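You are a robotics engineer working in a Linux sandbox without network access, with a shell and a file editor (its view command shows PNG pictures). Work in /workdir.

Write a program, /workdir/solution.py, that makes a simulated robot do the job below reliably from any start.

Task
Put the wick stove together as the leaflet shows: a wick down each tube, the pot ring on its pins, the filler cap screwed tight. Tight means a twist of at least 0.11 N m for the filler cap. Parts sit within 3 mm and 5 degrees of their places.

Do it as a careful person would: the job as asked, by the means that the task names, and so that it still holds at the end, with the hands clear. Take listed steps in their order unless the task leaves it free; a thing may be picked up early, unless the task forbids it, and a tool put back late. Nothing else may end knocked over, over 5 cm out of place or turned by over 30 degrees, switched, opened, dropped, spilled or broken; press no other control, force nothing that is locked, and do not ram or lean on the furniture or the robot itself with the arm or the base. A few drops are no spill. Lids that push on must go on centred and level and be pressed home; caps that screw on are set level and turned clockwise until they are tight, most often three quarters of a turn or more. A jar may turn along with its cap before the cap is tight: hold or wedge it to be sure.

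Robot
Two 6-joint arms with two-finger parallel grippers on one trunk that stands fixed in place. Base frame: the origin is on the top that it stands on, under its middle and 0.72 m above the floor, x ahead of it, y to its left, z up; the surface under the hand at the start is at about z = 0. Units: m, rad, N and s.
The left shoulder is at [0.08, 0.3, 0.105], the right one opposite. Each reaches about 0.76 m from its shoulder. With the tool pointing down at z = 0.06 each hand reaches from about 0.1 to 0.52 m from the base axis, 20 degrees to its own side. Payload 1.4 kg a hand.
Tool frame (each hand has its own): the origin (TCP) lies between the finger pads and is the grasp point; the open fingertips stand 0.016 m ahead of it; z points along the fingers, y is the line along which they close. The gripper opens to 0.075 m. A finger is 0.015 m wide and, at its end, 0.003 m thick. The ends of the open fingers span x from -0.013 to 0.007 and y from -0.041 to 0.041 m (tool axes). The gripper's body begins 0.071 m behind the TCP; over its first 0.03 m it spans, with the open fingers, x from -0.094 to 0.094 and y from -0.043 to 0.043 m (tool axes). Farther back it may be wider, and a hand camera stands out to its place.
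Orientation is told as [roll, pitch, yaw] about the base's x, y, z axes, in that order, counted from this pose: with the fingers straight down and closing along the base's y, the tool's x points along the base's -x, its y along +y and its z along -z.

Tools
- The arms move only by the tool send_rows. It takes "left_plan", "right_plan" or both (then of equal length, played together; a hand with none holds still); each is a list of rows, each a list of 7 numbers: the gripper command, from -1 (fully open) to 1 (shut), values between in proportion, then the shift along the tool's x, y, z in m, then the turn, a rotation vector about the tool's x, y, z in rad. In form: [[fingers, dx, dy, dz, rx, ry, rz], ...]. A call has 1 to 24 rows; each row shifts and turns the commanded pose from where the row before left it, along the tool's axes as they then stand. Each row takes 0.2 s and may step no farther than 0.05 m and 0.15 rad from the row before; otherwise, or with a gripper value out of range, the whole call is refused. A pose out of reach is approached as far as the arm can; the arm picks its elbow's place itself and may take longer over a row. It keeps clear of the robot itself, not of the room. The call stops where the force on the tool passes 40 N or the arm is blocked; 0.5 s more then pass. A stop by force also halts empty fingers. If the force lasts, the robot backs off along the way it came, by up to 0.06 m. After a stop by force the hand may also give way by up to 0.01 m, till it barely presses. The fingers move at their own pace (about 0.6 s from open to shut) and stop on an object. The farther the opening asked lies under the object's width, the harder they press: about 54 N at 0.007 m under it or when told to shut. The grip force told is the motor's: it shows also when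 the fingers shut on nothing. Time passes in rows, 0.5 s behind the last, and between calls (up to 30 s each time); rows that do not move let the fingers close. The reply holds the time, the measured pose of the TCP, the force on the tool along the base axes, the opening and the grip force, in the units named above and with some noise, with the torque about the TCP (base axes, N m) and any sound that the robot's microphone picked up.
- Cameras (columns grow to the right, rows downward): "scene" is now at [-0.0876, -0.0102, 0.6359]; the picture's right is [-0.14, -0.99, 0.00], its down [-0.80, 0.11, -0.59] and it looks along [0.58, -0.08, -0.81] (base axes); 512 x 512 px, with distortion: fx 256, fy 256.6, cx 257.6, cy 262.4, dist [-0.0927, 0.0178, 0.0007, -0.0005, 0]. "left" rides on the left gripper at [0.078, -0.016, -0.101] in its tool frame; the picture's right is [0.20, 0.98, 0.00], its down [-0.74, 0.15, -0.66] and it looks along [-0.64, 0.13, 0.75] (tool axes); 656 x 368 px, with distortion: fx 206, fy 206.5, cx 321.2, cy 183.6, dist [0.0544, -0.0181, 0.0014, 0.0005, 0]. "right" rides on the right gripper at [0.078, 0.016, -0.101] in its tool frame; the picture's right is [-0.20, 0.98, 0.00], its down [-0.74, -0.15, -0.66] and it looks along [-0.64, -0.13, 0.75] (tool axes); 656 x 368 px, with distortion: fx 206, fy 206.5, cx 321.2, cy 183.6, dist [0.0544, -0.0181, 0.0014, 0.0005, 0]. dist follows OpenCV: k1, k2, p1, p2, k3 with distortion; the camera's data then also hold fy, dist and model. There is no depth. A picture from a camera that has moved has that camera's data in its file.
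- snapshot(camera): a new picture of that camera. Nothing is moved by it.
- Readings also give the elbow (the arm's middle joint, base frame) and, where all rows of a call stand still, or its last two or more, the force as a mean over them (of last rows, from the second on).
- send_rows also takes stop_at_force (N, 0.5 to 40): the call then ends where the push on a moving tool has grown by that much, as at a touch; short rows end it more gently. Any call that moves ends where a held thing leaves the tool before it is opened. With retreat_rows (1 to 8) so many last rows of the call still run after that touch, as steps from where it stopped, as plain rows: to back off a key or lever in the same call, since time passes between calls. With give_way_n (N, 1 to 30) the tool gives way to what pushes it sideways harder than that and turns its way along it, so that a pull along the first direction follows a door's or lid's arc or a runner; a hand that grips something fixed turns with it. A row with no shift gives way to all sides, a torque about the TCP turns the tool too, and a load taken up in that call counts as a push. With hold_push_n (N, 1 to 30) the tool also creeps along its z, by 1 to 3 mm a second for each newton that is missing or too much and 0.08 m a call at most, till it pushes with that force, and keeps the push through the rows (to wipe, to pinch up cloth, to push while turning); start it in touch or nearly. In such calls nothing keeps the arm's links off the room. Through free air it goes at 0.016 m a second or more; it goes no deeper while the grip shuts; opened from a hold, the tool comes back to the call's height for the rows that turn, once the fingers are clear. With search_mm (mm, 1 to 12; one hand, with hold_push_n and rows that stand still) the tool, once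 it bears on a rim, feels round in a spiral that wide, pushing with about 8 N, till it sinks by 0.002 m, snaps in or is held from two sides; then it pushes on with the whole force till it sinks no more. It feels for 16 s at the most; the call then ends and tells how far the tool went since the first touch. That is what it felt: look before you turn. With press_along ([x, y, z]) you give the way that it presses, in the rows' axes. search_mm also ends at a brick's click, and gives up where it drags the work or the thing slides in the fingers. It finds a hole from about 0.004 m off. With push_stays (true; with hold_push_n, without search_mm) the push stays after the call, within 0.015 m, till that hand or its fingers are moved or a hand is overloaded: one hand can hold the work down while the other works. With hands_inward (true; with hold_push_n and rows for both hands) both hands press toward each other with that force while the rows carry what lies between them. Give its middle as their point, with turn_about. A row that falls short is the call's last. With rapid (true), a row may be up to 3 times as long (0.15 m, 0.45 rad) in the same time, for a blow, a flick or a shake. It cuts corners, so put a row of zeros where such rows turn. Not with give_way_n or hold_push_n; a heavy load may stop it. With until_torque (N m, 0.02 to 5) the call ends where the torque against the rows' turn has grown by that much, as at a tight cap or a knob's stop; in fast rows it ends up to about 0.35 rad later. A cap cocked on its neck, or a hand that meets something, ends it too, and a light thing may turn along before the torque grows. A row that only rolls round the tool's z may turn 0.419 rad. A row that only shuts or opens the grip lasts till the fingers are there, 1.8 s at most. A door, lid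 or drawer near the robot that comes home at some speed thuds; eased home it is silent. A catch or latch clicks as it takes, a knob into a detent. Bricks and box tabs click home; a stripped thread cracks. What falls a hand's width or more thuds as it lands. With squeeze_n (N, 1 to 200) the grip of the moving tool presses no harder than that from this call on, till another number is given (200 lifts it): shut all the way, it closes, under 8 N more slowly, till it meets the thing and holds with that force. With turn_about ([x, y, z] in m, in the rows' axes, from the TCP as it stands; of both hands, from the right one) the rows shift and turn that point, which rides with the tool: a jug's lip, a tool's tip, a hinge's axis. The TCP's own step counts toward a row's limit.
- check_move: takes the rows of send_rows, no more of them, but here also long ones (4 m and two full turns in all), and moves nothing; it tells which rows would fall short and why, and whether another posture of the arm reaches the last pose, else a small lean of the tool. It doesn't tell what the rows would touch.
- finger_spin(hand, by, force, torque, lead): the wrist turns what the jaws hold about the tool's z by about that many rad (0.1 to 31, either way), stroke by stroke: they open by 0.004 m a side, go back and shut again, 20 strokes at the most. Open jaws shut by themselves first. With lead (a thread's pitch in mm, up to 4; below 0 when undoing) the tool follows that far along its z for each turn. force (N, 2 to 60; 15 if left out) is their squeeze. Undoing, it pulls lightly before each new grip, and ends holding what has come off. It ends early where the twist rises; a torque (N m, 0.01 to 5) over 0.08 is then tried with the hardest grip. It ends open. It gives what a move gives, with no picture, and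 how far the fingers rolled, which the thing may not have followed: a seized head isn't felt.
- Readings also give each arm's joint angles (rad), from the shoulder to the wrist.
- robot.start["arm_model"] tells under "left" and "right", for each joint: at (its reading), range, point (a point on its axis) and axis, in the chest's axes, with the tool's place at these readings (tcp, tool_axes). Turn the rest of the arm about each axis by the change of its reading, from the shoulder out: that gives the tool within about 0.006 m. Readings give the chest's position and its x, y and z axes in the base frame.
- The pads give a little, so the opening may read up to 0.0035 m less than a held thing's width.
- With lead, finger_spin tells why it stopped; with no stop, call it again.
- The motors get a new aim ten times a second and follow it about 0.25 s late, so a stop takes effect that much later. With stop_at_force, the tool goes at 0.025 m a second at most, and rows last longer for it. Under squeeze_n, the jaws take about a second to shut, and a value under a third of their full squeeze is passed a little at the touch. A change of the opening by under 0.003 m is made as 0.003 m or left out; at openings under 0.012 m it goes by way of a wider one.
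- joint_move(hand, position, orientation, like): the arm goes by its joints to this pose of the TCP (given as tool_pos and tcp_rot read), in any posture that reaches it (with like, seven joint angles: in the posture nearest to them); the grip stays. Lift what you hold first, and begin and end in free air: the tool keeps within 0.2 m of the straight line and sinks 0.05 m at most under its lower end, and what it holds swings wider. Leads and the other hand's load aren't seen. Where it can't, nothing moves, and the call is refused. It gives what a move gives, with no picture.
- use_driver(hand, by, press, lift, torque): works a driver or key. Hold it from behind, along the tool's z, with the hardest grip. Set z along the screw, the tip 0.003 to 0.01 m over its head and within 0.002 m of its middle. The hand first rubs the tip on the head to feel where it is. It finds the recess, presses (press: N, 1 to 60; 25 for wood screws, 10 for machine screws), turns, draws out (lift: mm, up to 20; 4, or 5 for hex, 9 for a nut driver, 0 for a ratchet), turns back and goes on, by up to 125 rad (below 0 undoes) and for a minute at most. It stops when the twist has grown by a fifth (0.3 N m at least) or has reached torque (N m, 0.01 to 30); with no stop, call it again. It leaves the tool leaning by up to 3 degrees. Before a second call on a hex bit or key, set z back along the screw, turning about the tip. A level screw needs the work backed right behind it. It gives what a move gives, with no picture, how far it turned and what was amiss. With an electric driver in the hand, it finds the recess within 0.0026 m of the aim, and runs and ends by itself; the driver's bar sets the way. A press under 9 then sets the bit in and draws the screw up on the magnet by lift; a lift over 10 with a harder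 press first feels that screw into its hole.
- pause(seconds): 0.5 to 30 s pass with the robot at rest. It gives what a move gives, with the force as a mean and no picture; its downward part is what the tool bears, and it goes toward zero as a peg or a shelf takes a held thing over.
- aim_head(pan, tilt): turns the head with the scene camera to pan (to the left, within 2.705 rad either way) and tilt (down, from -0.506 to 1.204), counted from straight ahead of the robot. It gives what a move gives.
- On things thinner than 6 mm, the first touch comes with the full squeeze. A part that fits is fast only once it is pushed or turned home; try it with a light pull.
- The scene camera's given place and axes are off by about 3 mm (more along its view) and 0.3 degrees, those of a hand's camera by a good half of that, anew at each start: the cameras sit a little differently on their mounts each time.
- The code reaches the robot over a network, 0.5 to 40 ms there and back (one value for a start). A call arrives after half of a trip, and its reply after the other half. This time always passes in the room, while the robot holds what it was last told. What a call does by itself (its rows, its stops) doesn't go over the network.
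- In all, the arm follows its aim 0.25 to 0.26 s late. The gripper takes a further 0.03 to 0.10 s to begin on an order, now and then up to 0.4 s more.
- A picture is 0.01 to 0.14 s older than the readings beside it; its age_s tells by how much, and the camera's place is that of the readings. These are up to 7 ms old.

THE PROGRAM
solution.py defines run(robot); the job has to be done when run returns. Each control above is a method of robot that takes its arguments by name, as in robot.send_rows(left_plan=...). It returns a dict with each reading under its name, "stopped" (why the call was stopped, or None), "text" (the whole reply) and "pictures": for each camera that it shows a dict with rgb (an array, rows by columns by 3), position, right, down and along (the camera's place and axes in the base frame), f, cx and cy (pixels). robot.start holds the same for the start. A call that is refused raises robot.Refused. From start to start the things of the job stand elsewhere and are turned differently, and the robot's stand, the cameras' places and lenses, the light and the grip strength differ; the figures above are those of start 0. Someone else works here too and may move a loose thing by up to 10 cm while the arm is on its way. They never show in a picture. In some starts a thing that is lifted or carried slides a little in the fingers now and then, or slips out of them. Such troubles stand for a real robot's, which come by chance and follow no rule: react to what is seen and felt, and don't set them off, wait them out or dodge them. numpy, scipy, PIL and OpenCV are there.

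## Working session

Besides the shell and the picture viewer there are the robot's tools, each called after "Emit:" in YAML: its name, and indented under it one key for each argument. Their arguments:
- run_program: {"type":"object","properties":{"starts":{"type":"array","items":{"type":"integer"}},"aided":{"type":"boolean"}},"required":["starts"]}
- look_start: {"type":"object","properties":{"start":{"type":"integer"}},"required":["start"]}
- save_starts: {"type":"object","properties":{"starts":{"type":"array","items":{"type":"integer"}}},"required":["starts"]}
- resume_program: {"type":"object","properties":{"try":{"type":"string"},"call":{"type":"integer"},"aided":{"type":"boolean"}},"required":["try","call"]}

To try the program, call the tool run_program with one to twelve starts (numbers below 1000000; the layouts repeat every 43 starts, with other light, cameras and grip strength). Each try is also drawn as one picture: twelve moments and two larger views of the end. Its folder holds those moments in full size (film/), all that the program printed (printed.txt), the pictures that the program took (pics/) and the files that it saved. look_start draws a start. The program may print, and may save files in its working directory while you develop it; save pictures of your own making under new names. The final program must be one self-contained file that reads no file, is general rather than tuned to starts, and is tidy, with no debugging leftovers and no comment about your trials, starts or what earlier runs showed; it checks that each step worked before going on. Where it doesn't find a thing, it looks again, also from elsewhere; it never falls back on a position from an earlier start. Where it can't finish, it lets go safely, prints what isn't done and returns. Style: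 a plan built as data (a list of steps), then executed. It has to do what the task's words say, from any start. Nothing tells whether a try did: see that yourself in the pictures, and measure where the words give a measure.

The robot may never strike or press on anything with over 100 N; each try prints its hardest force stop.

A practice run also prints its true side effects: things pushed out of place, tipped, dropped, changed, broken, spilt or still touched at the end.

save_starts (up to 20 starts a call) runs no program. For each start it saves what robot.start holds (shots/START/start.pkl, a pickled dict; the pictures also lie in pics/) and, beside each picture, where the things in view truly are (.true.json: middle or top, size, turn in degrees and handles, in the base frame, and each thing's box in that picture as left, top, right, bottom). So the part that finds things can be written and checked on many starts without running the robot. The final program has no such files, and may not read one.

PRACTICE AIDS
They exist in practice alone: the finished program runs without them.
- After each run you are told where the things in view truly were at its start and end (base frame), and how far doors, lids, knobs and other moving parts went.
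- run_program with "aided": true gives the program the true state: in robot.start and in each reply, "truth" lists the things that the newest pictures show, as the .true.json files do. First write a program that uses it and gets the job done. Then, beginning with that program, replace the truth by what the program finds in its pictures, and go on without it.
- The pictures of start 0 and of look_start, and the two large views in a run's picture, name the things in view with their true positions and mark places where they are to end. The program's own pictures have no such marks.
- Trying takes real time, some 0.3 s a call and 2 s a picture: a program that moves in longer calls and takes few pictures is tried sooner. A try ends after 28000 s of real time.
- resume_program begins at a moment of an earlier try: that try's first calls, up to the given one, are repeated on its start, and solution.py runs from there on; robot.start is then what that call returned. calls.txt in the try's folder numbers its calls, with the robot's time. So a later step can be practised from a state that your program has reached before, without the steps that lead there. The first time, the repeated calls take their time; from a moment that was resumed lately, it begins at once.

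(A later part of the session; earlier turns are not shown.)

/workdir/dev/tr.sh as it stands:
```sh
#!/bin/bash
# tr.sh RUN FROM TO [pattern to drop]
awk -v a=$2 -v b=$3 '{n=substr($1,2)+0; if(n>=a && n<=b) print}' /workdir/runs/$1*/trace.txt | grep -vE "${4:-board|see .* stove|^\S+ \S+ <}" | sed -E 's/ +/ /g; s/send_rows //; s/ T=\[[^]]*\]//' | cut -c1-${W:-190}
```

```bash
            taking = taking_stance(room, part.frame(), part.shape, hold)
            if taking.cost < np.inf:
                moves.append(Move(hold.grip.cost + taking.cost, arm, hold, taking.tool, None))
    return sorted(moves, key=lambda move: move.cost)[:6]


# ======================================================================================
# Skills: taking a part, seating it, screwing it on.
# ======================================================================================

GUIDING_DEPTH, MOST_STROKES, HARDEST_GRIP = 0.018, 16, 200


def make_way(bench, arm, part, points, tools):
    """Takes the other arm clear of this one's tool poses, to where it sees the points from across its view."""
    balls = np.vstack([arm.balls()] + [arm.balls(joints) for joints in map(arm.joints_for, tools) if joints is not None])
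    own_view = points.mean(axis=0) - (tools[0] @ arm.camera.pose)[:3, 3]
    _, joints = viewpoint(bench, arm.partner, points, 0.16 + part.shape.size / 2, balls, [own_view, -own_view], [part], stay=True)
    travel(bench, arm.partner, joints)


def post_watch(bench, part, step, move):
    """Has the other hand watch the place where the part comes down on its seat."""
    points = carry(seat_of(bench, step, step.entry + 0.008), part.shape.hull[part.shape.hull[:, 2] < 0.02])
    tools = [above(move.setting, height) for height in np.linspace(0, step.rise - step.release, 3)]
    make_way(bench, move.arm, part, points, tools + [above(move.taking, height) for height in (0, 0.05) if move.taking is not None])


def grip(bench, arm, part, hold, grasp, squeeze):
    """Shuts the fingers on a part, with the tool at a pose in the part's frame."""
    arm.settle(part.frame() @ grasp, 0.001)
    arm.hold = hold
    arm.shut(squeeze)
    if not arm.grips():
        let_go(bench, arm)
        raise Setback(f"the fingers missed the {part.name}")


def centre_between_pads(bench, arm, part, grasp):
    """Learns that the gripped faces of a part lie flat between the fingers."""
    pinch = arm.hold.grip.ahead * UP
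    held = part.pose @ grasp
    slopes = np.zeros((6, len(bench.belief.spread)))
    slopes[:, part.slot] = lever(pinch - part.pose[:3, 3])
    step = np.r_[pinch - carry(held, pinch), -rot_vector(held[:3, :3])]
    bench.belief.insist(slopes, step, np.array([1, 0.0002, 1, 1 * DEG, 1, 1 * DEG]))


def reach_for(bench, arm, part, hold, tool):
    """Brings the open fingers down round a part, looking on the way. Gives the tool pose in the part's frame."""
    rise, grasp = rise_over(part.shape, part.frame(), tool), inverse(part.frame()) @ tool
    arm.open(hold.grip.opening)
    travel(bench, arm, arm.joints_for(above(tool, rise)))
    for height in (0.6 * rise, 0.0):
        if not bench.sees(arm.camera, part) or length(gap(tool, part.frame() @ grasp)[:3]) > 0.008:
            raise Setback(f"the {part.name} isn't where it was")
        arm.glide(above(part.frame() @ grasp, height))
    return grasp


def take(bench, part, move):
    arm, rise = move.arm, rise_over(part.shape, part.frame(), move.taking)
    grasp = reach_for(bench, arm, part, move.hold, move.taking)
    grip(bench, arm, part, move.hold, grasp, part.kind.squeeze)
    arm.load = part
    part.ride(arm)
    part.loosen(doubt(1, 1))
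    centre_between_pads(bench, arm, part, grasp)
    arm.glide(above(arm.tool, rise))
    part.loosen(0.15 * SLID_IN_HAND)
    bench.sees(arm.camera, part)


def release(bench, arm):
    if arm.load:
        arm.load.ride(bench.stove)
    arm.load = None
    arm.open(arm.hold.grip.opening)


def let_go(bench, arm):
    release(bench, arm)
    arm.glide(above(arm.tool, 0.045))


def tool_for(part, frame, like):
    """The tool pose that puts a held part at a frame, spun about its axis to be most like a given one."""
    axes = frame[:3, :3].T @ like[:3, :3] @ part.pose[:3, :3]
    spin = np.arctan2(axes[1, 0] - axes[0, 1], axes[0, 0] + axes[1, 1])
    if part.shape.folds:
        spin -= wrapped(spin, 2 * np.pi / part.shape.folds)
    return frame @ pose_of(rot_z(spin)) @ inverse(part.pose)


def hold_now(arm):
    return arm.hold._replace(pose=inverse(arm.load.pose))


def lay_down(bench, arm, setting):
    """Puts what a hand holds on the board, with the tool at about a pose."""
    part = arm.load
    frame = setting @ inverse(arm.hold.pose)
    park(bench, arm.partner)
    travel(bench, arm, arm.joints_for(above(tool_for(part, frame, setting), 0.05)))
    for height in (0.012, -0.002):
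        bench.sees(arm.camera, part)
        arm.glide(above(tool_for(part, frame, setting), height), 0.006)
    let_go(bench, arm)
    part.put(bench.board, part.frame(), doubt(3, 4))


def put_aside(bench, arm, moves=()):
    arm.hold = hold_now(arm)
    move = best_detour(bench, arm.load, [Move(0, arm, arm.hold, None, None)], moves)
    if move.arm is None:
        raise Setback(f"there is no place to put the {arm.load.name} down")
    lay_down(bench, arm, move.setting)


def off_seat(bench, part, step):
    """How far the part is from its seat: sideways, upward, and in tilt."""
    pose = inverse(seat_of(bench, step)) @ part.frame()
    return length(pose[:2, 3]), pose[2, 3], tilt_of(pose)


def watch(bench, arm, part):
    part.loosen(doubt(0.1, 0.2))
    if not arm.grips() or not any([bench.sees(hand.camera, part) for hand in (arm, arm.partner)]):
        raise Setback(f"the {part.name} isn't to be seen in the hand")


def set_down(bench, arm, part, step, setting):
    """Lowers a held part into its seat, lining it up by both hands' cameras."""
    def tool_at_height(height):
        return tool_for(part, seat_of(bench, step, height), setting)

    def line_up():
        for _ in range(4):
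            watch(bench, arm, part)
            if off_seat(bench, part, step)[0] < 0.001:
                return
            arm.settle(tool_at_height(step.entry + 0.004), 0.0006, part.pose[:3, 3])

    def goes_in():
        for height in ([step.entry - 0.008] if step.entry > GUIDING_DEPTH else []) + [step.release]:
            for _ in range(2):
                if off_seat(bench, part, step)[1] > height + 0.001:
                    arm.glide(tool_at_height(height or -0.002), 0.005)
            if off_seat(bench, part, step)[1] > height + 0.003:
                return off_seat(bench, part, step)[1] < step.entry - GUIDING_DEPTH
        return True

    travel(bench, arm, arm.joints_for(tool_at_height(step.rise)))
    part.loosen(0.1 * SLID_IN_HAND)
    heights = [height for height in (step.entry + 0.06, step.entry + 0.025) if height < step.rise - 0.015]
    for height in heights + [step.entry + 0.009, step.entry + 0.004]:
        watch(bench, arm, part)
        arm.glide(tool_at_height(height), 0.008)
    for _ in range(3):
        line_up()
        free = arm.aim
        if goes_in():
            return
        arm.send([shifted(free, 0.003 * UP)] * 3)
        part.loosen(SLID_IN_HAND)
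    raise Setback(f"the {part.name} doesn't go into its seat")


def tighten(arm, neck, room_to_turn, unloaded, twist):
    """Turns on in small steps. Tells if the hand has felt well over the twist twice running."""
    felt = [0.0]
    while len(felt) * 3 * DEG < room_to_turn and min(felt[-2:]) < 2.5 * twist:
        arm.must(arm.orbit(neck, -3 * DEG, 1.6 * DEG))
        felt.append(arm.twist - unloaded)
    print(f"twist on the cap: {max(felt):.2f} N m")
    return max(map(min, felt, felt[1:]), default=0) > 1.7 * twist


def screw_on(bench, arm, cap, step, start):
    """Turns a cap that stands on the neck clockwise, stroke by stroke from a tool pose, till it is tight."""
    hold, unloaded = arm.hold, arm.twist
    _, sweep = widest_sweep(Room(bench, arm, [cap], NO_BALLS), seat_of(bench, step, step.release), hold)
    grasp = inverse(seat_of(bench, step, step.release)) @ start
    for _ in range(MOST_STROKES):
        neck, begin = seat_of(bench, step)[:3, 3], arm.tool
        arm.glide(shifted(arm.tool, -0.003 * UP))
        stopped = arm.orbit(neck, -sweep, 4.5 * DEG, until_torque=1.4 * step.twist)
        done = -gap(begin, arm.tool)[5]
        if stopped and arm.load:
            arm.orbit(neck, done + 0.1, 4.5 * DEG)
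            raise Setback("the cap is cocked on its thread")
        tight = stopped and done < sweep / 2 and tighten(arm, neck, sweep - done, unloaded, step.twist)
        release(bench, arm)
        if tight:
            return let_go(bench, arm)
        arm.must(arm.orbit(neck, -gap(begin, arm.tool)[5], 6 * DEG))
        height = np.clip(off_seat(bench, cap, step)[1], 0, step.release)
        cap.put(bench.stove, seat_of(bench, step, height), doubt(0.5, 1, 1, 0))
        unloaded = arm.twist
        if not bench.sees(arm.camera, cap):
            raise Setback("the cap isn't on its neck")
        grip(bench, arm, cap, hold, grasp, HARDEST_GRIP)
    raise Setback("the cap doesn't get tight")
E
cat > src/l_plan.py <<'E'
# ======================================================================================
# The plan, in the leaflet's order.
# ======================================================================================

# The seat is where the part's origin belongs in the stove's frame. Then come three heights over it:
# where the way straight down begins, where the part meets the stove, and where it is let go or,
# if it takes a twist (N m), where its thread begins.
Step = namedtuple("Step", "name seat rise entry release twist", defaults=(0.0, 0.0))
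PLAN = [Step("wick", place + 0.05 * UP, 0.068, 0.041, 0.008) for place in TUBE_PLACES] + [
    Step("inner sleeve", PLATE_TOP * UP, 0.032, 0.0075),
    Step("flame spreader", (PLATE_TOP + 0.0695) * UP, 0.03, 0.0055),
    Step("wind shield", PLATE_TOP * UP, 0.115, 0.006),
    Step("outer sleeve", PLATE_TOP * UP, 0.11, 0.006),
    Step("pot ring", PIN_SHOULDER * UP, 0.04, 0.0125),
    Step("filler cap", NECK_PLACE + 0.058 * UP, 0.036, 0.0095, 0.006, twist=0.11),
]
E
cat > src/m_run.py <<'E'
# ======================================================================================
# Carrying out the plan.
# ======================================================================================

ATTEMPTS, PLACE_TOLERANCE, TILT_TOLERANCE = 7, 0.003, 5 * DEG


def is_seated(bench, part, step, leeway=0.0):
    side, up, tilt = off_seat(bench, part, step)
    return side < PLACE_TOLERANCE and -PLACE_TOLERANCE < up < PLACE_TOLERANCE + leeway and tilt < TILT_TOLERANCE


def locate(bench, part, step):
    find(bench, [part], seats=[seat_of(bench, step)])
    if not part.known:
        raise Setback(f"the {part.name} isn't to be found")


def fetch(bench, part, step):
    """Takes a part in a hold that suits its seat; if there is none, it is first laid down another way."""
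    moves = seatings(bench, part, step)
    for _ in range(3):
        move = best_move(bench, part, part.frame(), moves)
        if move.cost < 8:
            break
        detour = best_detour(bench, part, takings_of(bench, part), moves)
        if detour.cost >= move.cost:
            break
        park(bench, detour.arm.partner)
        take(bench, part, detour)
        lay_down(bench, detour.arm, detour.setting)
        locate(bench, part, step)
    else:
        move = best_move(bench, part, part.frame(), moves)
    if move.arm is None:
        raise Setback(f"no hand can take the {part.name}")
    post_watch(bench, part, step, move)
    take(bench, part, move)
    return move


def go_on_holding(bench, part, step):
    """The move for a part that is still in the hand after a setback; if its hold no longer suits, it is put down."""
    arm = part.parent
    part.loosen(2 * SLID_IN_HAND)
    bench.sees(arm.camera, part)
    arm.hold = hold_now(arm)
    setting = setting_stance(Room(bench, arm, [part], NO_BALLS), bench, part, step, arm.hold)
    if setting.tool is None:
        put_aside(bench, arm, seatings(bench, part, step))
        raise Setback(f"the {part.name} has slid in the fingers")
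    move = Move(setting.cost, arm, arm.hold, None, setting.tool)
    post_watch(bench, part, step, move)
    return move


def confirm(bench, part, step):
    """Looks whether a part that was let go sits in its place, and if in doubt looks from elsewhere."""
    bench.stove.loosen(doubt(0.7, 0, 0, 0.4))
    part.put(bench.stove, seat_of(bench, step), doubt(1, 1.5, 2, 0.5))
    if not (any([bench.sees(arm.camera, part) for arm in bench.arms]) and is_seated(bench, part, step)):
        locate(bench, part, step)
        if not is_seated(bench, part, step):
            raise Setback(f"the {part.name} doesn't sit in its place")


def fit_part(bench, part, step, at_once):
    """One attempt at a step, from whatever state the part is in."""
    if not part.held() and not at_once:
        locate(bench, part, step)
    if part.held() or not is_seated(bench, part, step, step.release * bool(step.twist)):
        move = go_on_holding(bench, part, step) if part.held() else fetch(bench, part, step)
        set_down(bench, move.arm, part, step, move.setting)
    elif step.twist:
        move = min(seatings(bench, part, step), key=lambda move: move.cost, default=NO_MOVE)
        if move.arm is None:
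            raise Setback(f"no hand can turn the {part.name}")
        post_watch(bench, part, step, move)
        tool = shifted(move.setting, (off_seat(bench, part, step)[1] - step.release) * UP)
        grip(bench, move.arm, part, move.hold, reach_for(bench, move.arm, part, move.hold, tool), HARDEST_GRIP)
    else:
        return
    if step.twist:
        screw_on(bench, move.arm, part, step, move.setting)
    else:
        let_go(bench, move.arm)
    confirm(bench, part, step)


def recover(bench):
    """Opens a hand that holds nothing, and finds the stove again if it has been moved."""
    for arm in bench.arms:
        if arm.fingers > 0 and not (arm.load and arm.grips()):
            release(bench, arm)
    if bench.stove.known and bench.sight(bench.shoot(bench.head), bench.head, bench.stove, PUSHED) is False:
        find_stove(bench)


def persist(bench, attempt):
    """Makes attempts, told whether they are the first, till one succeeds."""
    for count in range(ATTEMPTS):
        try:
            if count:
                recover(bench)
            attempt(count == 0)
            return True
        except Setback as setback:
            print(f"setback: {setback}")
    return False


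def carry_out(bench, step, loose):
    part = next(part for part in loose if part.name == step.name)
    loose.remove(part)
    if not persist(bench, lambda first: fit_part(bench, part, step, at_once=first and step.name == "wick")):
        return False
    part.ride(bench.stove)
    return True


def clear_hands(bench):
    for arm in sorted(bench.arms, key=lambda arm: not arm.load):
        if arm.load:
            put_aside(bench, arm)
    for arm in sorted(bench.arms, key=lambda arm: -arm.tool[2, 3]):
        park(bench, arm)


def run(robot):
    bench = Bench(robot)
    to_do, loose = list(PLAN), list(bench.parts)
    if persist(bench, lambda _: survey(bench)):
        while to_do and carry_out(bench, to_do[0], loose):
            to_do.pop(0)
    if bench.stove.known:
        persist(bench, lambda _: clear_hands(bench))
    print("not done: " + ", ".join(step.name for step in to_do) if to_do else "the stove is put together")
E
cat > dev/t.py <<'E'
from ed import *
sub('i_','def best_stance(room, frame, shape, hold, opening, rise):','def best_stance(room, frame, shape, hold, rise):')
sub('i_','tool = frame @ pose_of(rot_z(spin)) @ hold\n','tool = frame @ pose_of(rot_z(spin)) @ hold.pose\n')
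sub('i_','room.clearance(joints, opening)\n            cost','room.clearance(joints, hold.grip.opening)\n            cost')
sub('dev/hooks.py','"take set_down let_go post_watch seat_part learn_arms survey screw_cap"','"take set_down let_go post_watch fit_part survey screw_on find lay_down put_aside recover confirm park"')
open('/workdir/dev/hooks.py','a').write('''
_bc = best_candidate
def best_candidate(bench, part, looks, *a):
    c = _bc(bench, part, looks, *a)
    if c.pose is not None: _note(f"      candidate {part.name}: ev {c.evidence:.0f} wit {c.witnesses} at {carry(c.pose, part.shape.middle).round(3)} tilt {tilt_of(c.pose)/DEG:.0f} looks {len(looks)}")
    return c
_take = take
def take(bench, part, move):
    _note(f"  move {part.name} {move.arm.side} cost {move.cost:.1f} lean {np.arctan2(move.hold.pose[0,2],-move.hold.pose[2,2])/DEG:.0f} grip {move.hold.grip.point} from {part.middle().round(3)} tilt {tilt_of(part.frame())/DEG:.0f}")
    return _take(bench, part, move)
''')
E
cd dev && python3 t.py && cd .. && dev/build.sh hooks
```

```text
1937 lines
```

Emit:
run_program:
  starts: [5,12]
  aided: true

```text
start 5: the program ran to its end; ended at 414 s after 227 calls; force stops 0; side effects: none; picture: runs/021_start5/film.png
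truly, at the start (base frame, m): waxed wick middle [0.34, 0.195, 0.044], turned -90.0 degrees; waxed wick middle [0.38, 0.195, 0.044], turned -90.0 degrees; waxed wick middle [0.3, 0.155, 0.044], turned -90.0 degrees; waxed wick middle [0.34, 0.155, 0.044], turned -90.0 degrees; waxed wick middle [0.38, 0.155, 0.044], turned -90.0 degrees; inner sleeve middle [0.513, 0.058, 0.053], turned -40.0 degrees; outer sleeve middle [0.203, 0.187, 0.055], turned 54.0 degrees; wind shield middle [0.489, 0.289, 0.043], turned 57.0 degrees; flame spreader middle [0.237, -0.277, 0.028], turned -143.0 degrees; pot ring middle [0.42, -0.336, 0.039], turned -90.0 degrees; filler cap middle [0.277, -0.438, 0.024], turned 162.0 degrees; wick stove leaflet middle [0.633, -0.273, 0.133], turned -90.0 degrees; stove tank middle [0.315, -0.041, 0.111], turned -90.0 degrees; wick board middle [0.36, -0.03, 0.022], turned -90.0 degrees
truly, at the end (base frame, m): waxed wick middle [0.349, 0.0, 0.094], turned -67.0 degrees; inner sleeve middle [0.513, 0.058, 0.053], turned -40.0 degrees; outer sleeve middle [0.203, 0.187, 0.055], turned 54.0 degrees; wind shield middle [0.489, 0.289, 0.043], turned 57.0 degrees; flame spreader middle [0.237, -0.277, 0.028], turned -143.0 degrees; pot ring middle [0.42, -0.336, 0.039], turned -90.0 degrees; filler cap middle [0.277, -0.438, 0.024], turned 162.0 degrees; wick stove leaflet middle [0.633, -0.273, 0.133], turned -90.0 degrees; stove tank middle [0.315, -0.04, 0.111], turned -90.0 degrees; wick board middle [0.36, -0.03, 0.022], turned -90.0 degrees
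[175 t=284] setback: the wick doesn't sit in its place
[181 t=295] setback: no hand can take the wick
[187 t=309] setback: no hand can take the wick
[202 t=348] setback: no hand can take the wick
[212 t=376] setback: no hand can take the wick
[219 t=393] setback: no hand can take the wick
[225 t=406] setback: no hand can take the wick
[227 t=414] not done: wick, wick, inner sleeve, flame spreader, wind shield, outer sleeve, pot ring, filler cap
[227 t=414] finished; cpu 153

start 12: the program ran to its end; ended at 934 s after 569 calls; force stops 0; side effects: none; picture: runs/021_start12/film.png
truly, at the start (base frame, m): waxed wick middle [0.3, 0.295, 0.044], turned -90.0 degrees; waxed wick middle [0.34, 0.295, 0.044], turned -90.0 degrees; waxed wick middle [0.38, 0.295, 0.044], turned -90.0 degrees; waxed wick middle [0.3, 0.255, 0.044], turned -90.0 degrees; waxed wick middle [0.34, 0.255, 0.044], turned -90.0 degrees; waxed wick middle [0.38, 0.255, 0.044], turned -90.0 degrees; inner sleeve middle [0.474, 0.31, 0.053], turned -115.0 degrees; outer sleeve middle [0.182, 0.334, 0.053], turned 38.0 degrees; wind shield middle [0.498, 0.461, 0.041], turned 124.0 degrees; flame spreader middle [0.174, -0.191, 0.02], turned -102.0 degrees; pot ring middle [0.42, -0.236, 0.039], turned -90.0 degrees; filler cap middle [0.283, -0.201, 0.024], turned -84.0 degrees; wick board middle [0.36, 0.07, 0.022], turned -90.0 degrees; stove tank middle [0.315, 0.059, 0.111], turned -90.0 degrees; wick stove leaflet middle [0.628, -0.19, 0.133], turned -90.0 degrees
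truly, at the end (base frame, m): inner sleeve middle [0.313, 0.081, 0.143], turned -151.0 degrees; outer sleeve middle [0.312, 0.081, 0.145], turned -62.0 degrees; wind shield middle [0.313, 0.08, 0.133], turned 30.0 degrees; flame spreader middle [0.313, 0.08, 0.186], turned -9.0 degrees; pot ring middle [0.313, 0.091, 0.207], turned -92.0 degrees; filler cap middle [0.308, -0.047, 0.082], turned -57.0 degrees; stove tank middle [0.312, 0.06, 0.111], turned -92.0 degrees; wick board middle [0.36, 0.07, 0.022], turned -90.0 degrees; wick stove leaflet middle [0.628, -0.19, 0.133], turned -90.0 degrees
[562 t=921] twist on the cap: 0.63 N m
[569 t=934] the stove is put together
[569 t=934] finished; cpu 230
```

```bash
cd /workdir && dev/tr.sh 021_start5 148 182 | cut -c1-170
```

```text
[148 t=250] see left wick: True 0.93/29 0.94/29 moved 0.0mm 0.0deg | err [-0.3 1.1 0.6] tilt 0/0 z [0.015, 0.073]
[149 t=252] left rows=5 p=[0.3788 0.1943 0.0861] F=[-0.4, -0.2, 0.5] w=0.0201 g=0.1 
[150 t=253] left rows=3 p=[0.377 0.1931 0.0819] F=[0.1, 0.3, -1.0] w=0.0201 g=0.1 
[151 t=254] left rows=3 p=[0.3769 0.1928 0.0806] F=[-0.4, 0.5, -0.1] w=0.0201 g=0.1 
[152 t=255] left rows=3 p=[0.3784 0.1922 0.0813] F=[0.0, 0.0, -0.1] w=0.0201 g=0.0 
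[153 t=258] left rows=4 p=[0.3785 0.1919 0.082 ] F=[-0.5, -0.7, -0.8] w=0.0068 g=45.9 {'squeeze_n': 20} 
[154 t=259] left rows=7 p=[0.38 0.1918 0.1265] F=[2.3, -0.4, -0.2] w=0.0068 g=46.6 
[155 t=259] see left wick: True 0.86/36 0.88/36 moved 0.8mm 0.5deg | err [0.3 0.9 1.1] tilt 0/0 z [0.059, 0.117]
[155 t=259] > set_down left wick wick 
[156 t=264] left rows=18 p=[ 0.3092 -0.0702 0.2032] F=[-1.9, 3.2, -1.4] w=0.0068 g=46.5 
[157 t=264] see left wick: True 0.88/36 0.72/31 moved 0.5mm 0.2deg | err [0.5 0.3 0.8] tilt 1/1 z [0.135, 0.193]
[158 t=264] see right wick: True 0.80/30 moved 0.6mm 0.2deg | err [0.3 0.6 1.2] tilt 1/1 z [0.135, 0.193]
[159 t=266] left rows=5 p=[ 0.3104 -0.071 0.1776] F=[1.1, -0.6, -1.5] w=0.0068 g=45.3 
[160 t=266] see left wick: True 0.82/36 0.81/37 moved 0.1mm 0.1deg | err [0.2 1.2 1.9] tilt 0/1 z [0.108, 0.166]
[161 t=266] see right wick: True 0.47/31 moved 0.1mm 0.0deg | err [0.2 1.2 1.9] tilt 0/1 z [0.108, 0.166]
[162 t=268] left rows=3 p=[ 0.3095 -0.0722 0.1785] F=[0.6, 0.0, -0.7] w=0.0068 g=45.5 
[163 t=268] see left wick: True 0.79/36 0.69/29 moved 0.1mm 0.1deg | err [0. 1.3 2.1] tilt 0/1 z [0.109, 0.168]
[164 t=268] see right wick: True 0.47/32 moved 0.2mm 0.0deg | err [0.1 1.3 1.9] tilt 0/1 z [0.109, 0.168]
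[164 t=268] off_seat wick: side 0.3 up 45.5 tilt 0.1
[164 t=268] off_seat wick: side 0.3 up 45.5 tilt 0.1
[165 t=270] left rows=5 p=[ 0.309 -0.0724 0.166 ] F=[2.0, -2.1, 0.2] w=0.0068 g=45.7 
[165 t=270] off_seat wick: side 0.4 up 33.0 tilt 0.1
[165 t=270] off_seat wick: side 0.4 up 33.0 tilt 0.1
[165 t=270] off_seat wick: side 0.4 up 33.0 tilt 0.1
[166 t=272] left rows=7 p=[ 0.3091 -0.0729 0.1428] F=[0.8, -1.8, 0.0] w=0.0068 g=45.4 
[166 t=272] off_seat wick: side 0.9 up 9.8 tilt 0.3
[167 t=273] left rows=3 p=[ 0.309 -0.0724 0.1423] F=[1.1, -0.5, 0.4] w=0.0068 g=45.7 
[167 t=273] off_seat wick: side 0.3 up 9.4 tilt 0.2
[167 t=273] > let_go left
[168 t=274] left rows=2 p=[ 0.3095 -0.0727 0.1428] F=[-0.7, 0.0, -0.6] w=0.0201 g=0.1 
[169 t=276] left rows=6 p=[ 0.3095 -0.0722 0.1882] F=[-1.2, 1.0, -1.4] w=0.0201 g=0.2 
[169 t=276] > confirm wick wick
[170 t=276] see left wick: True 0.90/17 0.90/19 moved 0.4mm 0.2deg | err [-0.2 0.1 0.1] tilt 0/0 z [0.065, 0.123]
[171 t=276] see right wick: True 0.39/16 0.56/19 moved 19.2mm 2.9deg | err [-20.1 4.7 2.7] tilt 3/0 z [0.065, 0.123]
[171 t=276] off_seat wick: side 19.2 up 2.2 tilt 2.9
[171 t=276] > find 
[171 t=276] candidate wick: ev 0 wit 0 at [ 0.299 -0.058 0.097] tilt 3 looks 0
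[172 t=279] left rows=7 p=[ 0.2818 -0.0133 0.2335] F=[-0.9, 0.5, -0.9] w=0.0201 g=0.1 
[173 t=279] candidate wick: ev 10 wit 1 at [ 0.353 -0.055 0.114] tilt 83 looks 1
[174 t=284] right rows=14 p=[ 0.3687 -0.1478 0.1658] F=[0.1, -0.1, 0.0] w=0.0751 g=0.1 
[175 t=284] candidate wick: ev 18 wit 2 at [0.32 0.015 0.114] tilt 98 looks 2
[175 t=284] off_seat wick: side 94.9 up 45.1 tilt 81.6
[175 t=284] setback: the wick doesn't sit in its place
[175 t=284] > recover 
[176 t=287] left rows=2 p=[ 0.2817 -0.0134 0.2337] F=[0.5, 0.9, 0.3] w=0.0201 g=0.0 
[177 t=287] > fit_part wick wick
[177 t=287] > find 
[177 t=287] candidate wick: ev 0 wit 0 at [0.32 0.015 0.114] tilt 82 looks 0
[178 t=291] left rows=10 p=[0.2551 0.0015 0.1983] F=[-1.9, 1.8, -0.9] w=0.0201 g=0.1 
[179 t=291] candidate wick: ev 7 wit 1 at [ 0.351 -0.052 0.117] tilt 75 looks 1
[180 t=295] left rows=12 p=[ 0.3589 -0.0403 0.2509] F=[-2.4, -0.3, -1.1] w=0.0201 g=0.1 
[181 t=295] candidate wick: ev 27 wit 2 at [ 0.536 -0.091 0.017] tilt 95 looks 2
[181 t=295] off_seat wick: side 218.7 up -50.6 tilt 85.1
[181 t=295] setback: no hand can take the wick
[181 t=295] > recover 
[182 t=298] left rows=2 p=[ 0.359 -0.0403 0.251 ] F=[-1.0, 0.3, -0.4] w=0.0201 g=0.0 
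```

```bash
cd /workdir; ls; wc -l src/*.py; cat dev/build.sh
```

```text
dev
pics
runs
shots
solution.py
src
start0
tab.py
view
  111 src/a_geometry.py
  163 src/b_shapes.py
   81 src/c_things.py
  116 src/d_arm.py
  143 src/e_vision.py
  112 src/f_belief.py
  158 src/g_hand.py
  103 src/h_bench.py
  189 src/i_planning.py
  194 src/j_finding.py
  300 src/k_skills.py
   16 src/l_plan.py
  137 src/m_run.py
 1823 total
#!/bin/bash
cd /workdir; python3 - "$@" <<'P'
import glob,sys
t="\n\n".join(open(f).read().strip("\n")+"\n" for f in sorted(glob.glob('src/*.py')))
for n in sys.argv[1:]: t+=open(f'dev/{n}.py').read()
open('solution.py','w').write(t); compile(t,'solution.py','exec'); print(len(t.split("\n")),'lines')
P
```

```bash
cd /workdir; cat src/a_geometry.py src/b_shapes.py src/c_things.py
```

```text
from collections import namedtuple
from functools import cached_property

import cv2
import numpy as np
from scipy.linalg import block_diag
from scipy.spatial.transform import Rotation

# ======================================================================================
# Geometry. A pose is a 4 x 4 matrix; lengths are in m, angles in rad.
# ======================================================================================

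UP = np.array([0.0, 0.0, 1.0])
DEG = np.pi / 180
RANDOM = np.random.default_rng(0)


def rot(vector):
    return cv2.Rodrigues(np.asarray(vector, float))[0]


def rot_vector(matrix):
    return Rotation.from_matrix(matrix).as_rotvec()


def rot_x(angle):
    return rot([angle, 0, 0])


def rot_y(angle):
    return rot([0, angle, 0])


def rot_z(angle):
    return rot([0, 0, angle])


def pose_of(axes=None, place=(0, 0, 0)):
    pose = np.eye(4)
    if axes is not None:
        pose[:3, :3] = axes
    pose[:3, 3] = place
    return pose


def inverse(pose):
    return pose_of(pose[:3, :3].T, -pose[:3, :3].T @ pose[:3, 3])


def carry(pose, points):
    return np.asarray(points, float) @ pose[:3, :3].T + pose[:3, 3]


def shifted(pose, by):
    return pose_of(pose[:3, :3], pose[:3, 3] + by)


def turned(pose, vector, about=None):
    """The pose turned by a rotation vector (outer axes) about a point, or its own origin."""
    about = pose[:3, 3] if about is None else np.asarray(about, float)
    turn = rot(vector)
    return pose_of(turn @ pose[:3, :3], about + turn @ (pose[:3, 3] - about))


def nudged(pose, step, about=None):
    """The pose shifted by step[:3] and turned by step[3:6], in the outer axes."""
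    return shifted(turned(pose, step[3:6], about), step[:3])


def gap(start, end):
    """The step that nudges one pose onto another."""
    return np.r_[end[:3, 3] - start[:3, 3], rot_vector(end[:3, :3] @ start[:3, :3].T)]


def lever(offset):
    """Takes a small step about one point to the same step about a point that far from it."""
    matrix = np.eye(6)
    matrix[:3, 3:] = np.cross(np.eye(3), offset).T
    return matrix


def length(vector):
    return float(np.linalg.norm(vector))


def unit(vectors):
    vectors = np.asarray(vectors, float)
    return vectors / np.maximum(np.linalg.norm(vectors, axis=-1, keepdims=True), 1e-12)


def heading(angle):
    angle = np.asarray(angle, float)
    return np.stack([np.cos(angle), np.sin(angle), np.zeros_like(angle)], -1)


def wrapped(angle, period=2 * np.pi):
    return (angle + period / 2) % period - period / 2


def swing(start, end):
    """The shortest rotation vector that takes one direction to another."""
    axis = np.cross(start, end)
    return unit(axis) * np.arctan2(length(axis), np.dot(start, end))


def tilt_of(pose):
    return float(np.arccos(np.clip(pose[2, 2], -1, 1)))


def yaw_of(pose):
    return float(np.arctan2(pose[1, 0], pose[0, 0]))
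# ======================================================================================
# Shapes. Everything is made of tubes and boxes, which give both the edges that a camera
# should see and the room that the arms have to leave.
# ======================================================================================

# How the inside of an edge looks against what lies beside it.
NONE, DARK, TEAL, RED, BRASS, HOLE, PALE, GREY, WOOD, STEEL, ANY, CORD = range(-1, 11)
TOP, BOTTOM, BOTH, NEITHER = (1,), (-1,), (1, -1), ()

Solid = namedtuple("Solid", "pose half radius outline face ends")
Edges = namedtuple("Edges", "points along outward looks")


def tube(inner, outer, low, high, outline=NONE, face=NONE, ends=BOTH, at=(0, 0)):
    radius = (inner + outer) / 2 if inner else 0.0
    return Solid(pose_of(None, [at[0], at[1], (low + high) / 2]),
                 (outer - radius, outer, (high - low) / 2), radius, outline, face, ends)


def box(xs, ys, zs, outline=NONE, face=NONE, ends=BOTH, axes=np.eye(3)):
    low, high = np.array([xs, ys, zs], float).T
    return Solid(pose_of(axes, axes @ (low + high) / 2), (high - low) / 2, np.nan, outline, face, ends)


class Solids:
    """Tubes and boxes in one frame, laid out for tests on many points at once."""

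    def __init__(self, placed):
        pairs = [(pose @ solid.pose, solid) for pose, solids in placed for solid in solids]
        poses = np.array([pose for pose, _ in pairs])
        self.axes = poses[:, :3, :3].transpose(1, 2, 0).reshape(3, -1)
        self.origin = np.einsum("mji,mj->im", poses[:, :3, :3], poses[:, :3, 3]).ravel()
        self.half = np.array([solid.half for _, solid in pairs]).T
        self.radius = np.array([solid.radius for _, solid in pairs])
        self.round = ~np.isnan(self.radius)

    def local(self, points):
        return np.split(points @ self.axes - self.origin, 3, axis=-1)

    def distance(self, points):
        x, y, z = self.local(points)
        dx = np.abs(np.where(self.round, np.sqrt(x * x + y * y) - self.radius, x)) - self.half[0]
        dy = np.where(self.round, -1.0, np.abs(y) - self.half[1])
        dz = np.abs(z) - self.half[2]
        outside = np.sqrt(np.maximum(dx, 0) ** 2 + np.maximum(dy, 0) ** 2 + np.maximum(dz, 0) ** 2)
        return (outside + np.minimum(np.maximum(np.maximum(dx, dy), dz), 0)).min(axis=1)

    def entry(self, eye, points, slack=0.0007):
        """The share of the way from the eye to each point at which a solid is met; inf if none is."""
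        start = self.local(eye)
        way = [np.where(np.abs(end - begin) < 1e-9, 1e-9, end - begin) for begin, end in zip(start, self.local(points))]
        near, far = 0.0, 1.0
        for begin, step, half in zip(start, way, (np.where(self.round, self.half[1], self.half[0]), *self.half[1:])):
            middle, reach = -begin / step, (half - slack) / np.abs(step)
            near, far = np.maximum(near, middle - reach), np.minimum(far, middle + reach)
        square = way[0] ** 2 + way[1] ** 2
        middle = -(start[0] * way[0] + start[1] * way[1]) / square
        miss = start[0] ** 2 + start[1] ** 2 - middle ** 2 * square
        outer = np.where(self.round, self.half[1] - slack, 9.0)
        bore = np.where(self.radius > 0, self.radius - self.half[0] + slack, 0.0)
        outer, bore = (np.sqrt(np.maximum(radius ** 2 - miss, 0) / square) for radius in (outer, bore))
        near, far = np.maximum(near, middle - outer), np.minimum(far, middle + outer)
        near = np.where(np.abs(near - middle) < bore, middle + bore, near)
        return np.where(near < far, near, np.inf).min(axis=1)


def balls_hide(balls, eye, points):
    way, to_ball = points - eye, balls[:, :3] - eye
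    square = (way ** 2).sum(axis=1)[:, None]
    dot = way @ to_ball.T
    share = np.clip(dot / square, 0, 1)
    return ((to_ball ** 2).sum(axis=1) - 2 * share * dot + share ** 2 * square < balls[:, 3] ** 2).any(axis=1)


def spaced(span, spacing, least=1):
    count = max(least, round(span / spacing))
    return (np.arange(count) + 0.5) * span / count, span / count


def walls_of(solid):
    """A tube's walls: their radius, and 1 for the outer one or -1 for the inner one."""
    return [(solid.half[1], 1)] + ([(solid.radius - solid.half[0], -1)] if solid.radius else [])


def borders_of(solid, spacing):
    """Runs of points where two faces meet: points, steps along, both normals, the first face's look."""
    half = np.array(solid.half)
    if np.isnan(solid.radius):
        x, y, z = np.eye(3)
        for wall, run in ((x, y), (y, -x), (-x, -y), (-y, x)):
            for first, way, face in [(end * z, run, solid.face) for end in solid.ends] + [(run, z, NONE)]:
                places, step = spaced(2 * np.abs(way) @ half, spacing)
                yield (first + wall - way) * half + places[:, None] * way, step * way, first, wall, face
        return
    for radius, side in walls_of(solid):
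        places, step = spaced(2 * np.pi * radius, spacing, 10)
        out = heading(places / radius)
        for end in solid.ends:
            yield radius * out + end * half[2] * UP, step * np.cross(UP, out), end * UP, side * out, solid.face


class Shape:
    """A rigid thing's form. Its z is its upright axis; folds tells how often it repeats about it."""

    def __init__(self, solids, folds=0, spacing=0.004):
        self.solids, self.folds = solids, folds
        self.body = Solids([(np.eye(4), solids)])
        borders, flanks = [], []
        for solid in solids:
            if solid.outline == NONE and solid.face == NONE:
                continue
            for points, *vectors, face in borders_of(solid, spacing):
                vectors = [np.broadcast_to(vector, points.shape) @ solid.pose[:3, :3].T for vector in vectors]
                borders.append(np.c_[(carry(solid.pose, points), *vectors, np.tile([face, solid.outline], (len(points), 1)))])
            if not np.isnan(solid.radius):
                places, step = spaced(2 * solid.half[2], spacing)
                flanks += [(*(solid.pose[:3, 3] + (z - solid.half[2]) * UP), solid.half[1], side, step, solid.outline)
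                           for z in places for side in (1, -1)]
        self.borders, self.flanks = np.vstack(borders), np.array(flanks).reshape(-1, 7)

    @cached_property
    def hull(self):
        """Points on the edges of all its solids."""
        return np.vstack([carry(solid.pose, run[0]) for solid in self.solids
                          for run in borders_of(solid._replace(ends=BOTH), 0.014)])

    @cached_property
    def middle(self):
        return np.array([0, 0, (self.hull[:, 2].min() + self.hull[:, 2].max()) / 2])

    @cached_property
    def size(self):
        return np.linalg.norm(self.hull - self.middle, axis=1).max()

    def edges(self, eye):
        """The edges that show to an eye, all in the shape's own frame."""
        points, along, first, second, (face, outline) = *np.split(self.borders[:, :12], 4, axis=1), self.borders[:, 12:].T
        sees_first, sees_second = (((eye - points) * normal).sum(axis=1) > 0 for normal in (first, second))
        looks = np.where(sees_first & (face != NONE), face, np.where(sees_first != sees_second, outline, NONE))
        centres, (radius, side, step, flank_looks) = self.flanks[:, :3], self.flanks[:, 3:].T
        dx, dy = (eye - centres)[:, :2].T
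        out = heading(np.arctan2(dy, dx) + side * np.arccos(np.minimum(radius / np.hypot(dx, dy), 1)))
        looks = np.r_[looks, np.where(np.hypot(dx, dy) > radius, flank_looks, NONE)].astype(int)
        points, seen = np.r_[points, centres + radius[:, None] * out], looks != NONE
        seen[seen] = self.body.entry(eye, points[seen]) > 1
        return Edges(points[seen], np.r_[along, step[:, None] * UP][seen],
                     np.r_[np.where(sees_first[:, None], second, first), out][seen], looks[seen])


class Outline:
    """The dark outline of something that is always seen from the same side, as chains of corners."""

    def __init__(self, chains):
        runs = []
        for corners in chains:
            for start, end in zip(corners, corners[1:]):
                places, step = spaced(length(end - start), 0.0015)
                points = start + places[:, None] * unit(end - start)
                runs.append(np.c_[points, np.tile(step * unit(end - start), (len(points), 1)), points - corners.mean(axis=0)])
        self.runs = np.vstack(runs)

    def edges(self, _):
        return Edges(*np.split(self.runs, 3, axis=1), np.full(len(self.runs), DARK))
# ======================================================================================
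# The things of the job, each in its own frame with the origin under its middle.
# ======================================================================================

PLATE_TOP, PIN_SHOULDER, NECK_TOP = 0.0912, 0.1802, 0.0675
TUBE_PLACES = 0.039 * heading(np.arange(30, 360, 60) * DEG)
POST_BEARINGS = np.array([90, -30, -150]) * DEG
POST_PLACES = 0.09 * heading(POST_BEARINGS)
NECK_PLACE = np.array([0.0, -0.1276, 0.0])

STOVE = Shape([tube(0, 0.1016, 0.0058, 0.047, TEAL),
               tube(0, 0.045, 0.047, 0.0858),
               tube(0, 0.0708, 0.0858, PLATE_TOP, GREY),
               tube(0, 0.0242, 0.09, 0.0989, face=ANY, ends=TOP),
               tube(0.0535, 0.0615, 0.09, 0.097),
               box((-0.012, 0.012), (-0.125, -0.1), (0.02, 0.046)),
               tube(0, 0.0145, 0.025, 0.061, TEAL, ends=NEITHER, at=NECK_PLACE),
               tube(0.0065, 0.0104, 0.061, NECK_TOP, BRASS, BRASS, TOP, NECK_PLACE)]
              + [tube(0, 0.0063, 0.089, PLATE_TOP + 0.0002, face=HOLE, ends=TOP, at=place) for place in TUBE_PLACES]
              + [tube(0, 0.0058, 0.047, PIN_SHOULDER, DARK, ends=TOP, at=place) for place in POST_PLACES]
              + [tube(0, 0.003, PIN_SHOULDER + 0.003, 0.191, ANY, ends=NEITHER, at=place) for place in POST_PLACES], folds=1)

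# The board's origin is the middle of its top. The table, the walls and the leaflet go with it.
BOARD_TOP, BOARD_HALF, BLOCK_TOP = 0.015, np.array([0.165, 0.44]), 0.028
STOVE_ON_BOARD = np.array([-0.045, 0.01, 0.0])
WICK_HOLES = np.array([(x, y, 0.0) for x in (-0.06, -0.02, 0.02) for y in (0.225, 0.185)])
BOARD = Shape([box((-0.165, 0.165), (-0.44, 0.44), (-BOARD_TOP, 0), face=WOOD, ends=TOP),
               box((-0.08, 0.04), (0.165, 0.245), (0, BLOCK_TOP), DARK, ends=TOP)]
              + [box((x - 0.006, x + 0.006), (-0.386, -0.226), (0, 0.012)) for x in (0.015, 0.105)]
              + [box((-0.43, 0.37), (-0.5, 0.46), (-0.08, -BOARD_TOP))], folds=1, spacing=0.008)
SURROUNDINGS = [box((0.375, 0.6), (-0.7, 0.9), (-0.1, 1.0)),
                box((-0.6, 0.6), (-0.7, -0.505), (-0.1, 1.0)),
                box((0.138, 0.19), (-0.49, -0.015), (0.07, 0.43), axes=rot_y(36 * DEG))]
ROBOT_STAND = [tube(0, 0.05, 0, 0.7)] + [solid for y in (0.3, -0.3) for solid in (
    tube(0, 0.045, 0, 0.065, at=(0.06, y)), box((0.02, 0.1), (y - 0.1, y + 0.1), (0, 0.012)))]

WICK = Shape([tube(0, 0.0039, 0.001, 0.058, CORD)], spacing=0.002)
INNER_SLEEVE = Shape([tube(0.0267, 0.0293, 0, 0.0754, STEEL, PALE)])
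OUTER_SLEEVE = Shape([tube(0.048, 0.0508, 0, 0.0802, STEEL, PALE)])
SHIELD = Shape([tube(0.0639, 0.0671, 0, 0.055, NONE, PALE)])
SPREADER = Shape([tube(0, 0.0257, 0, 0.0055, BRASS, ends=BOTTOM),
                  tube(0, 0.031, 0.0055, 0.0092, BRASS),
                  tube(0, 0.0085, 0.0092, 0.0247, ANY, ends=TOP)], spacing=0.003)
CAP = Shape([tube(0, 0.0149, 0, 0.017, RED), tube(0, 0.011, -0.0001, 0, face=DARK, ends=BOTTOM)], spacing=0.002)
POT_RING = Shape([tube(0.068, 0.082, 0, 0.007, DARK)]
                 + [tube(0.0045, 0.0097, 0, 0.007, DARK, at=place) for place in POST_PLACES]
                 + [box((0.0264, 0.0797), (-0.0026, 0.0026), (0.007, 0.0238), DARK, axes=rot_z(bearing))
                    for bearing in POST_BEARINGS], folds=3)

# A grip closes along the part's y on a point, which lies `ahead` of the TCP toward the fingertips.
# The hand may lean by any of the leans; spin turns the whole grip about the part's axis.
Grip = namedtuple("Grip", "point width opening leans ahead spin cost", defaults=(0.008, 0.0, 0.0))
FROM_ABOVE = np.arange(-20, 61, 10) * DEG
ALL_ROUND = np.r_[FROM_ABOVE, np.arange(80, 330, 20) * DEG]


def wall_grips(shape):
    wall = shape.solids[0]
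    return [Grip((0, side * wall.radius, 2 * wall.half[2] - 0.011), 2 * wall.half[0], 0.018, FROM_ABOVE, 0.004)
            for side in (1, -1)]


def tipped(tilt, count, span=2 * np.pi):
    return [rot_z(yaw) @ rot_y(tilt * DEG) for yaw in np.linspace(0, span, count, endpoint=False)]


# A kind of part: how it looks, how it is gripped and with what force, and the ways that it may rest.
Kind = namedtuple("Kind", "shape grips squeeze rests")
KINDS = {
    "wick": Kind(WICK, [Grip((0, 0, 0.052), 0.0078, 0.02, FROM_ABOVE), Grip((0, 0, 0.05), 0.0078, 0.02, ALL_ROUND, 0.0155, cost=1)],
                 20, tipped(90, 14, np.pi)),
    "inner sleeve": Kind(INNER_SLEEVE, [Grip((0, 0, 0.062), 0.0586, 0.075, ALL_ROUND)], 25, tipped(0, 1) + tipped(90, 10, np.pi)),
    "flame spreader": Kind(SPREADER, [Grip((0, 0, 0.02), 0.018, 0.034, FROM_ABOVE, 0.011)], 30,
                           tipped(0, 1) + tipped(30, 6) + tipped(150, 6)),
    "wind shield": Kind(SHIELD, wall_grips(SHIELD), 50, tipped(0, 1) + tipped(11, 6)),
    "outer sleeve": Kind(OUTER_SLEEVE, wall_grips(OUTER_SLEEVE), 50, tipped(0, 1) + tipped(14, 6) + tipped(90, 10, np.pi)),
    "pot ring": Kind(POT_RING, [Grip((side * 0.04, 0, 0.015), 0.0052, 0.02, FROM_ABOVE, 0.004, spin)
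                                for side, spin in ((1, np.pi / 2), (-1, -np.pi / 2))], 50, tipped(0, 10, 2 * np.pi / 3)),
    "filler cap": Kind(CAP, [Grip((0, 0, 0.011), 0.03, 0.046, ALL_ROUND, 0.011), Grip((0, 0, 0.007), 0.03, 0.046, ALL_ROUND, 0.011, cost=1)], 30,
                       tipped(0, 1) + tipped(180, 1) + tipped(40, 6) + tipped(90, 8)),
}
```

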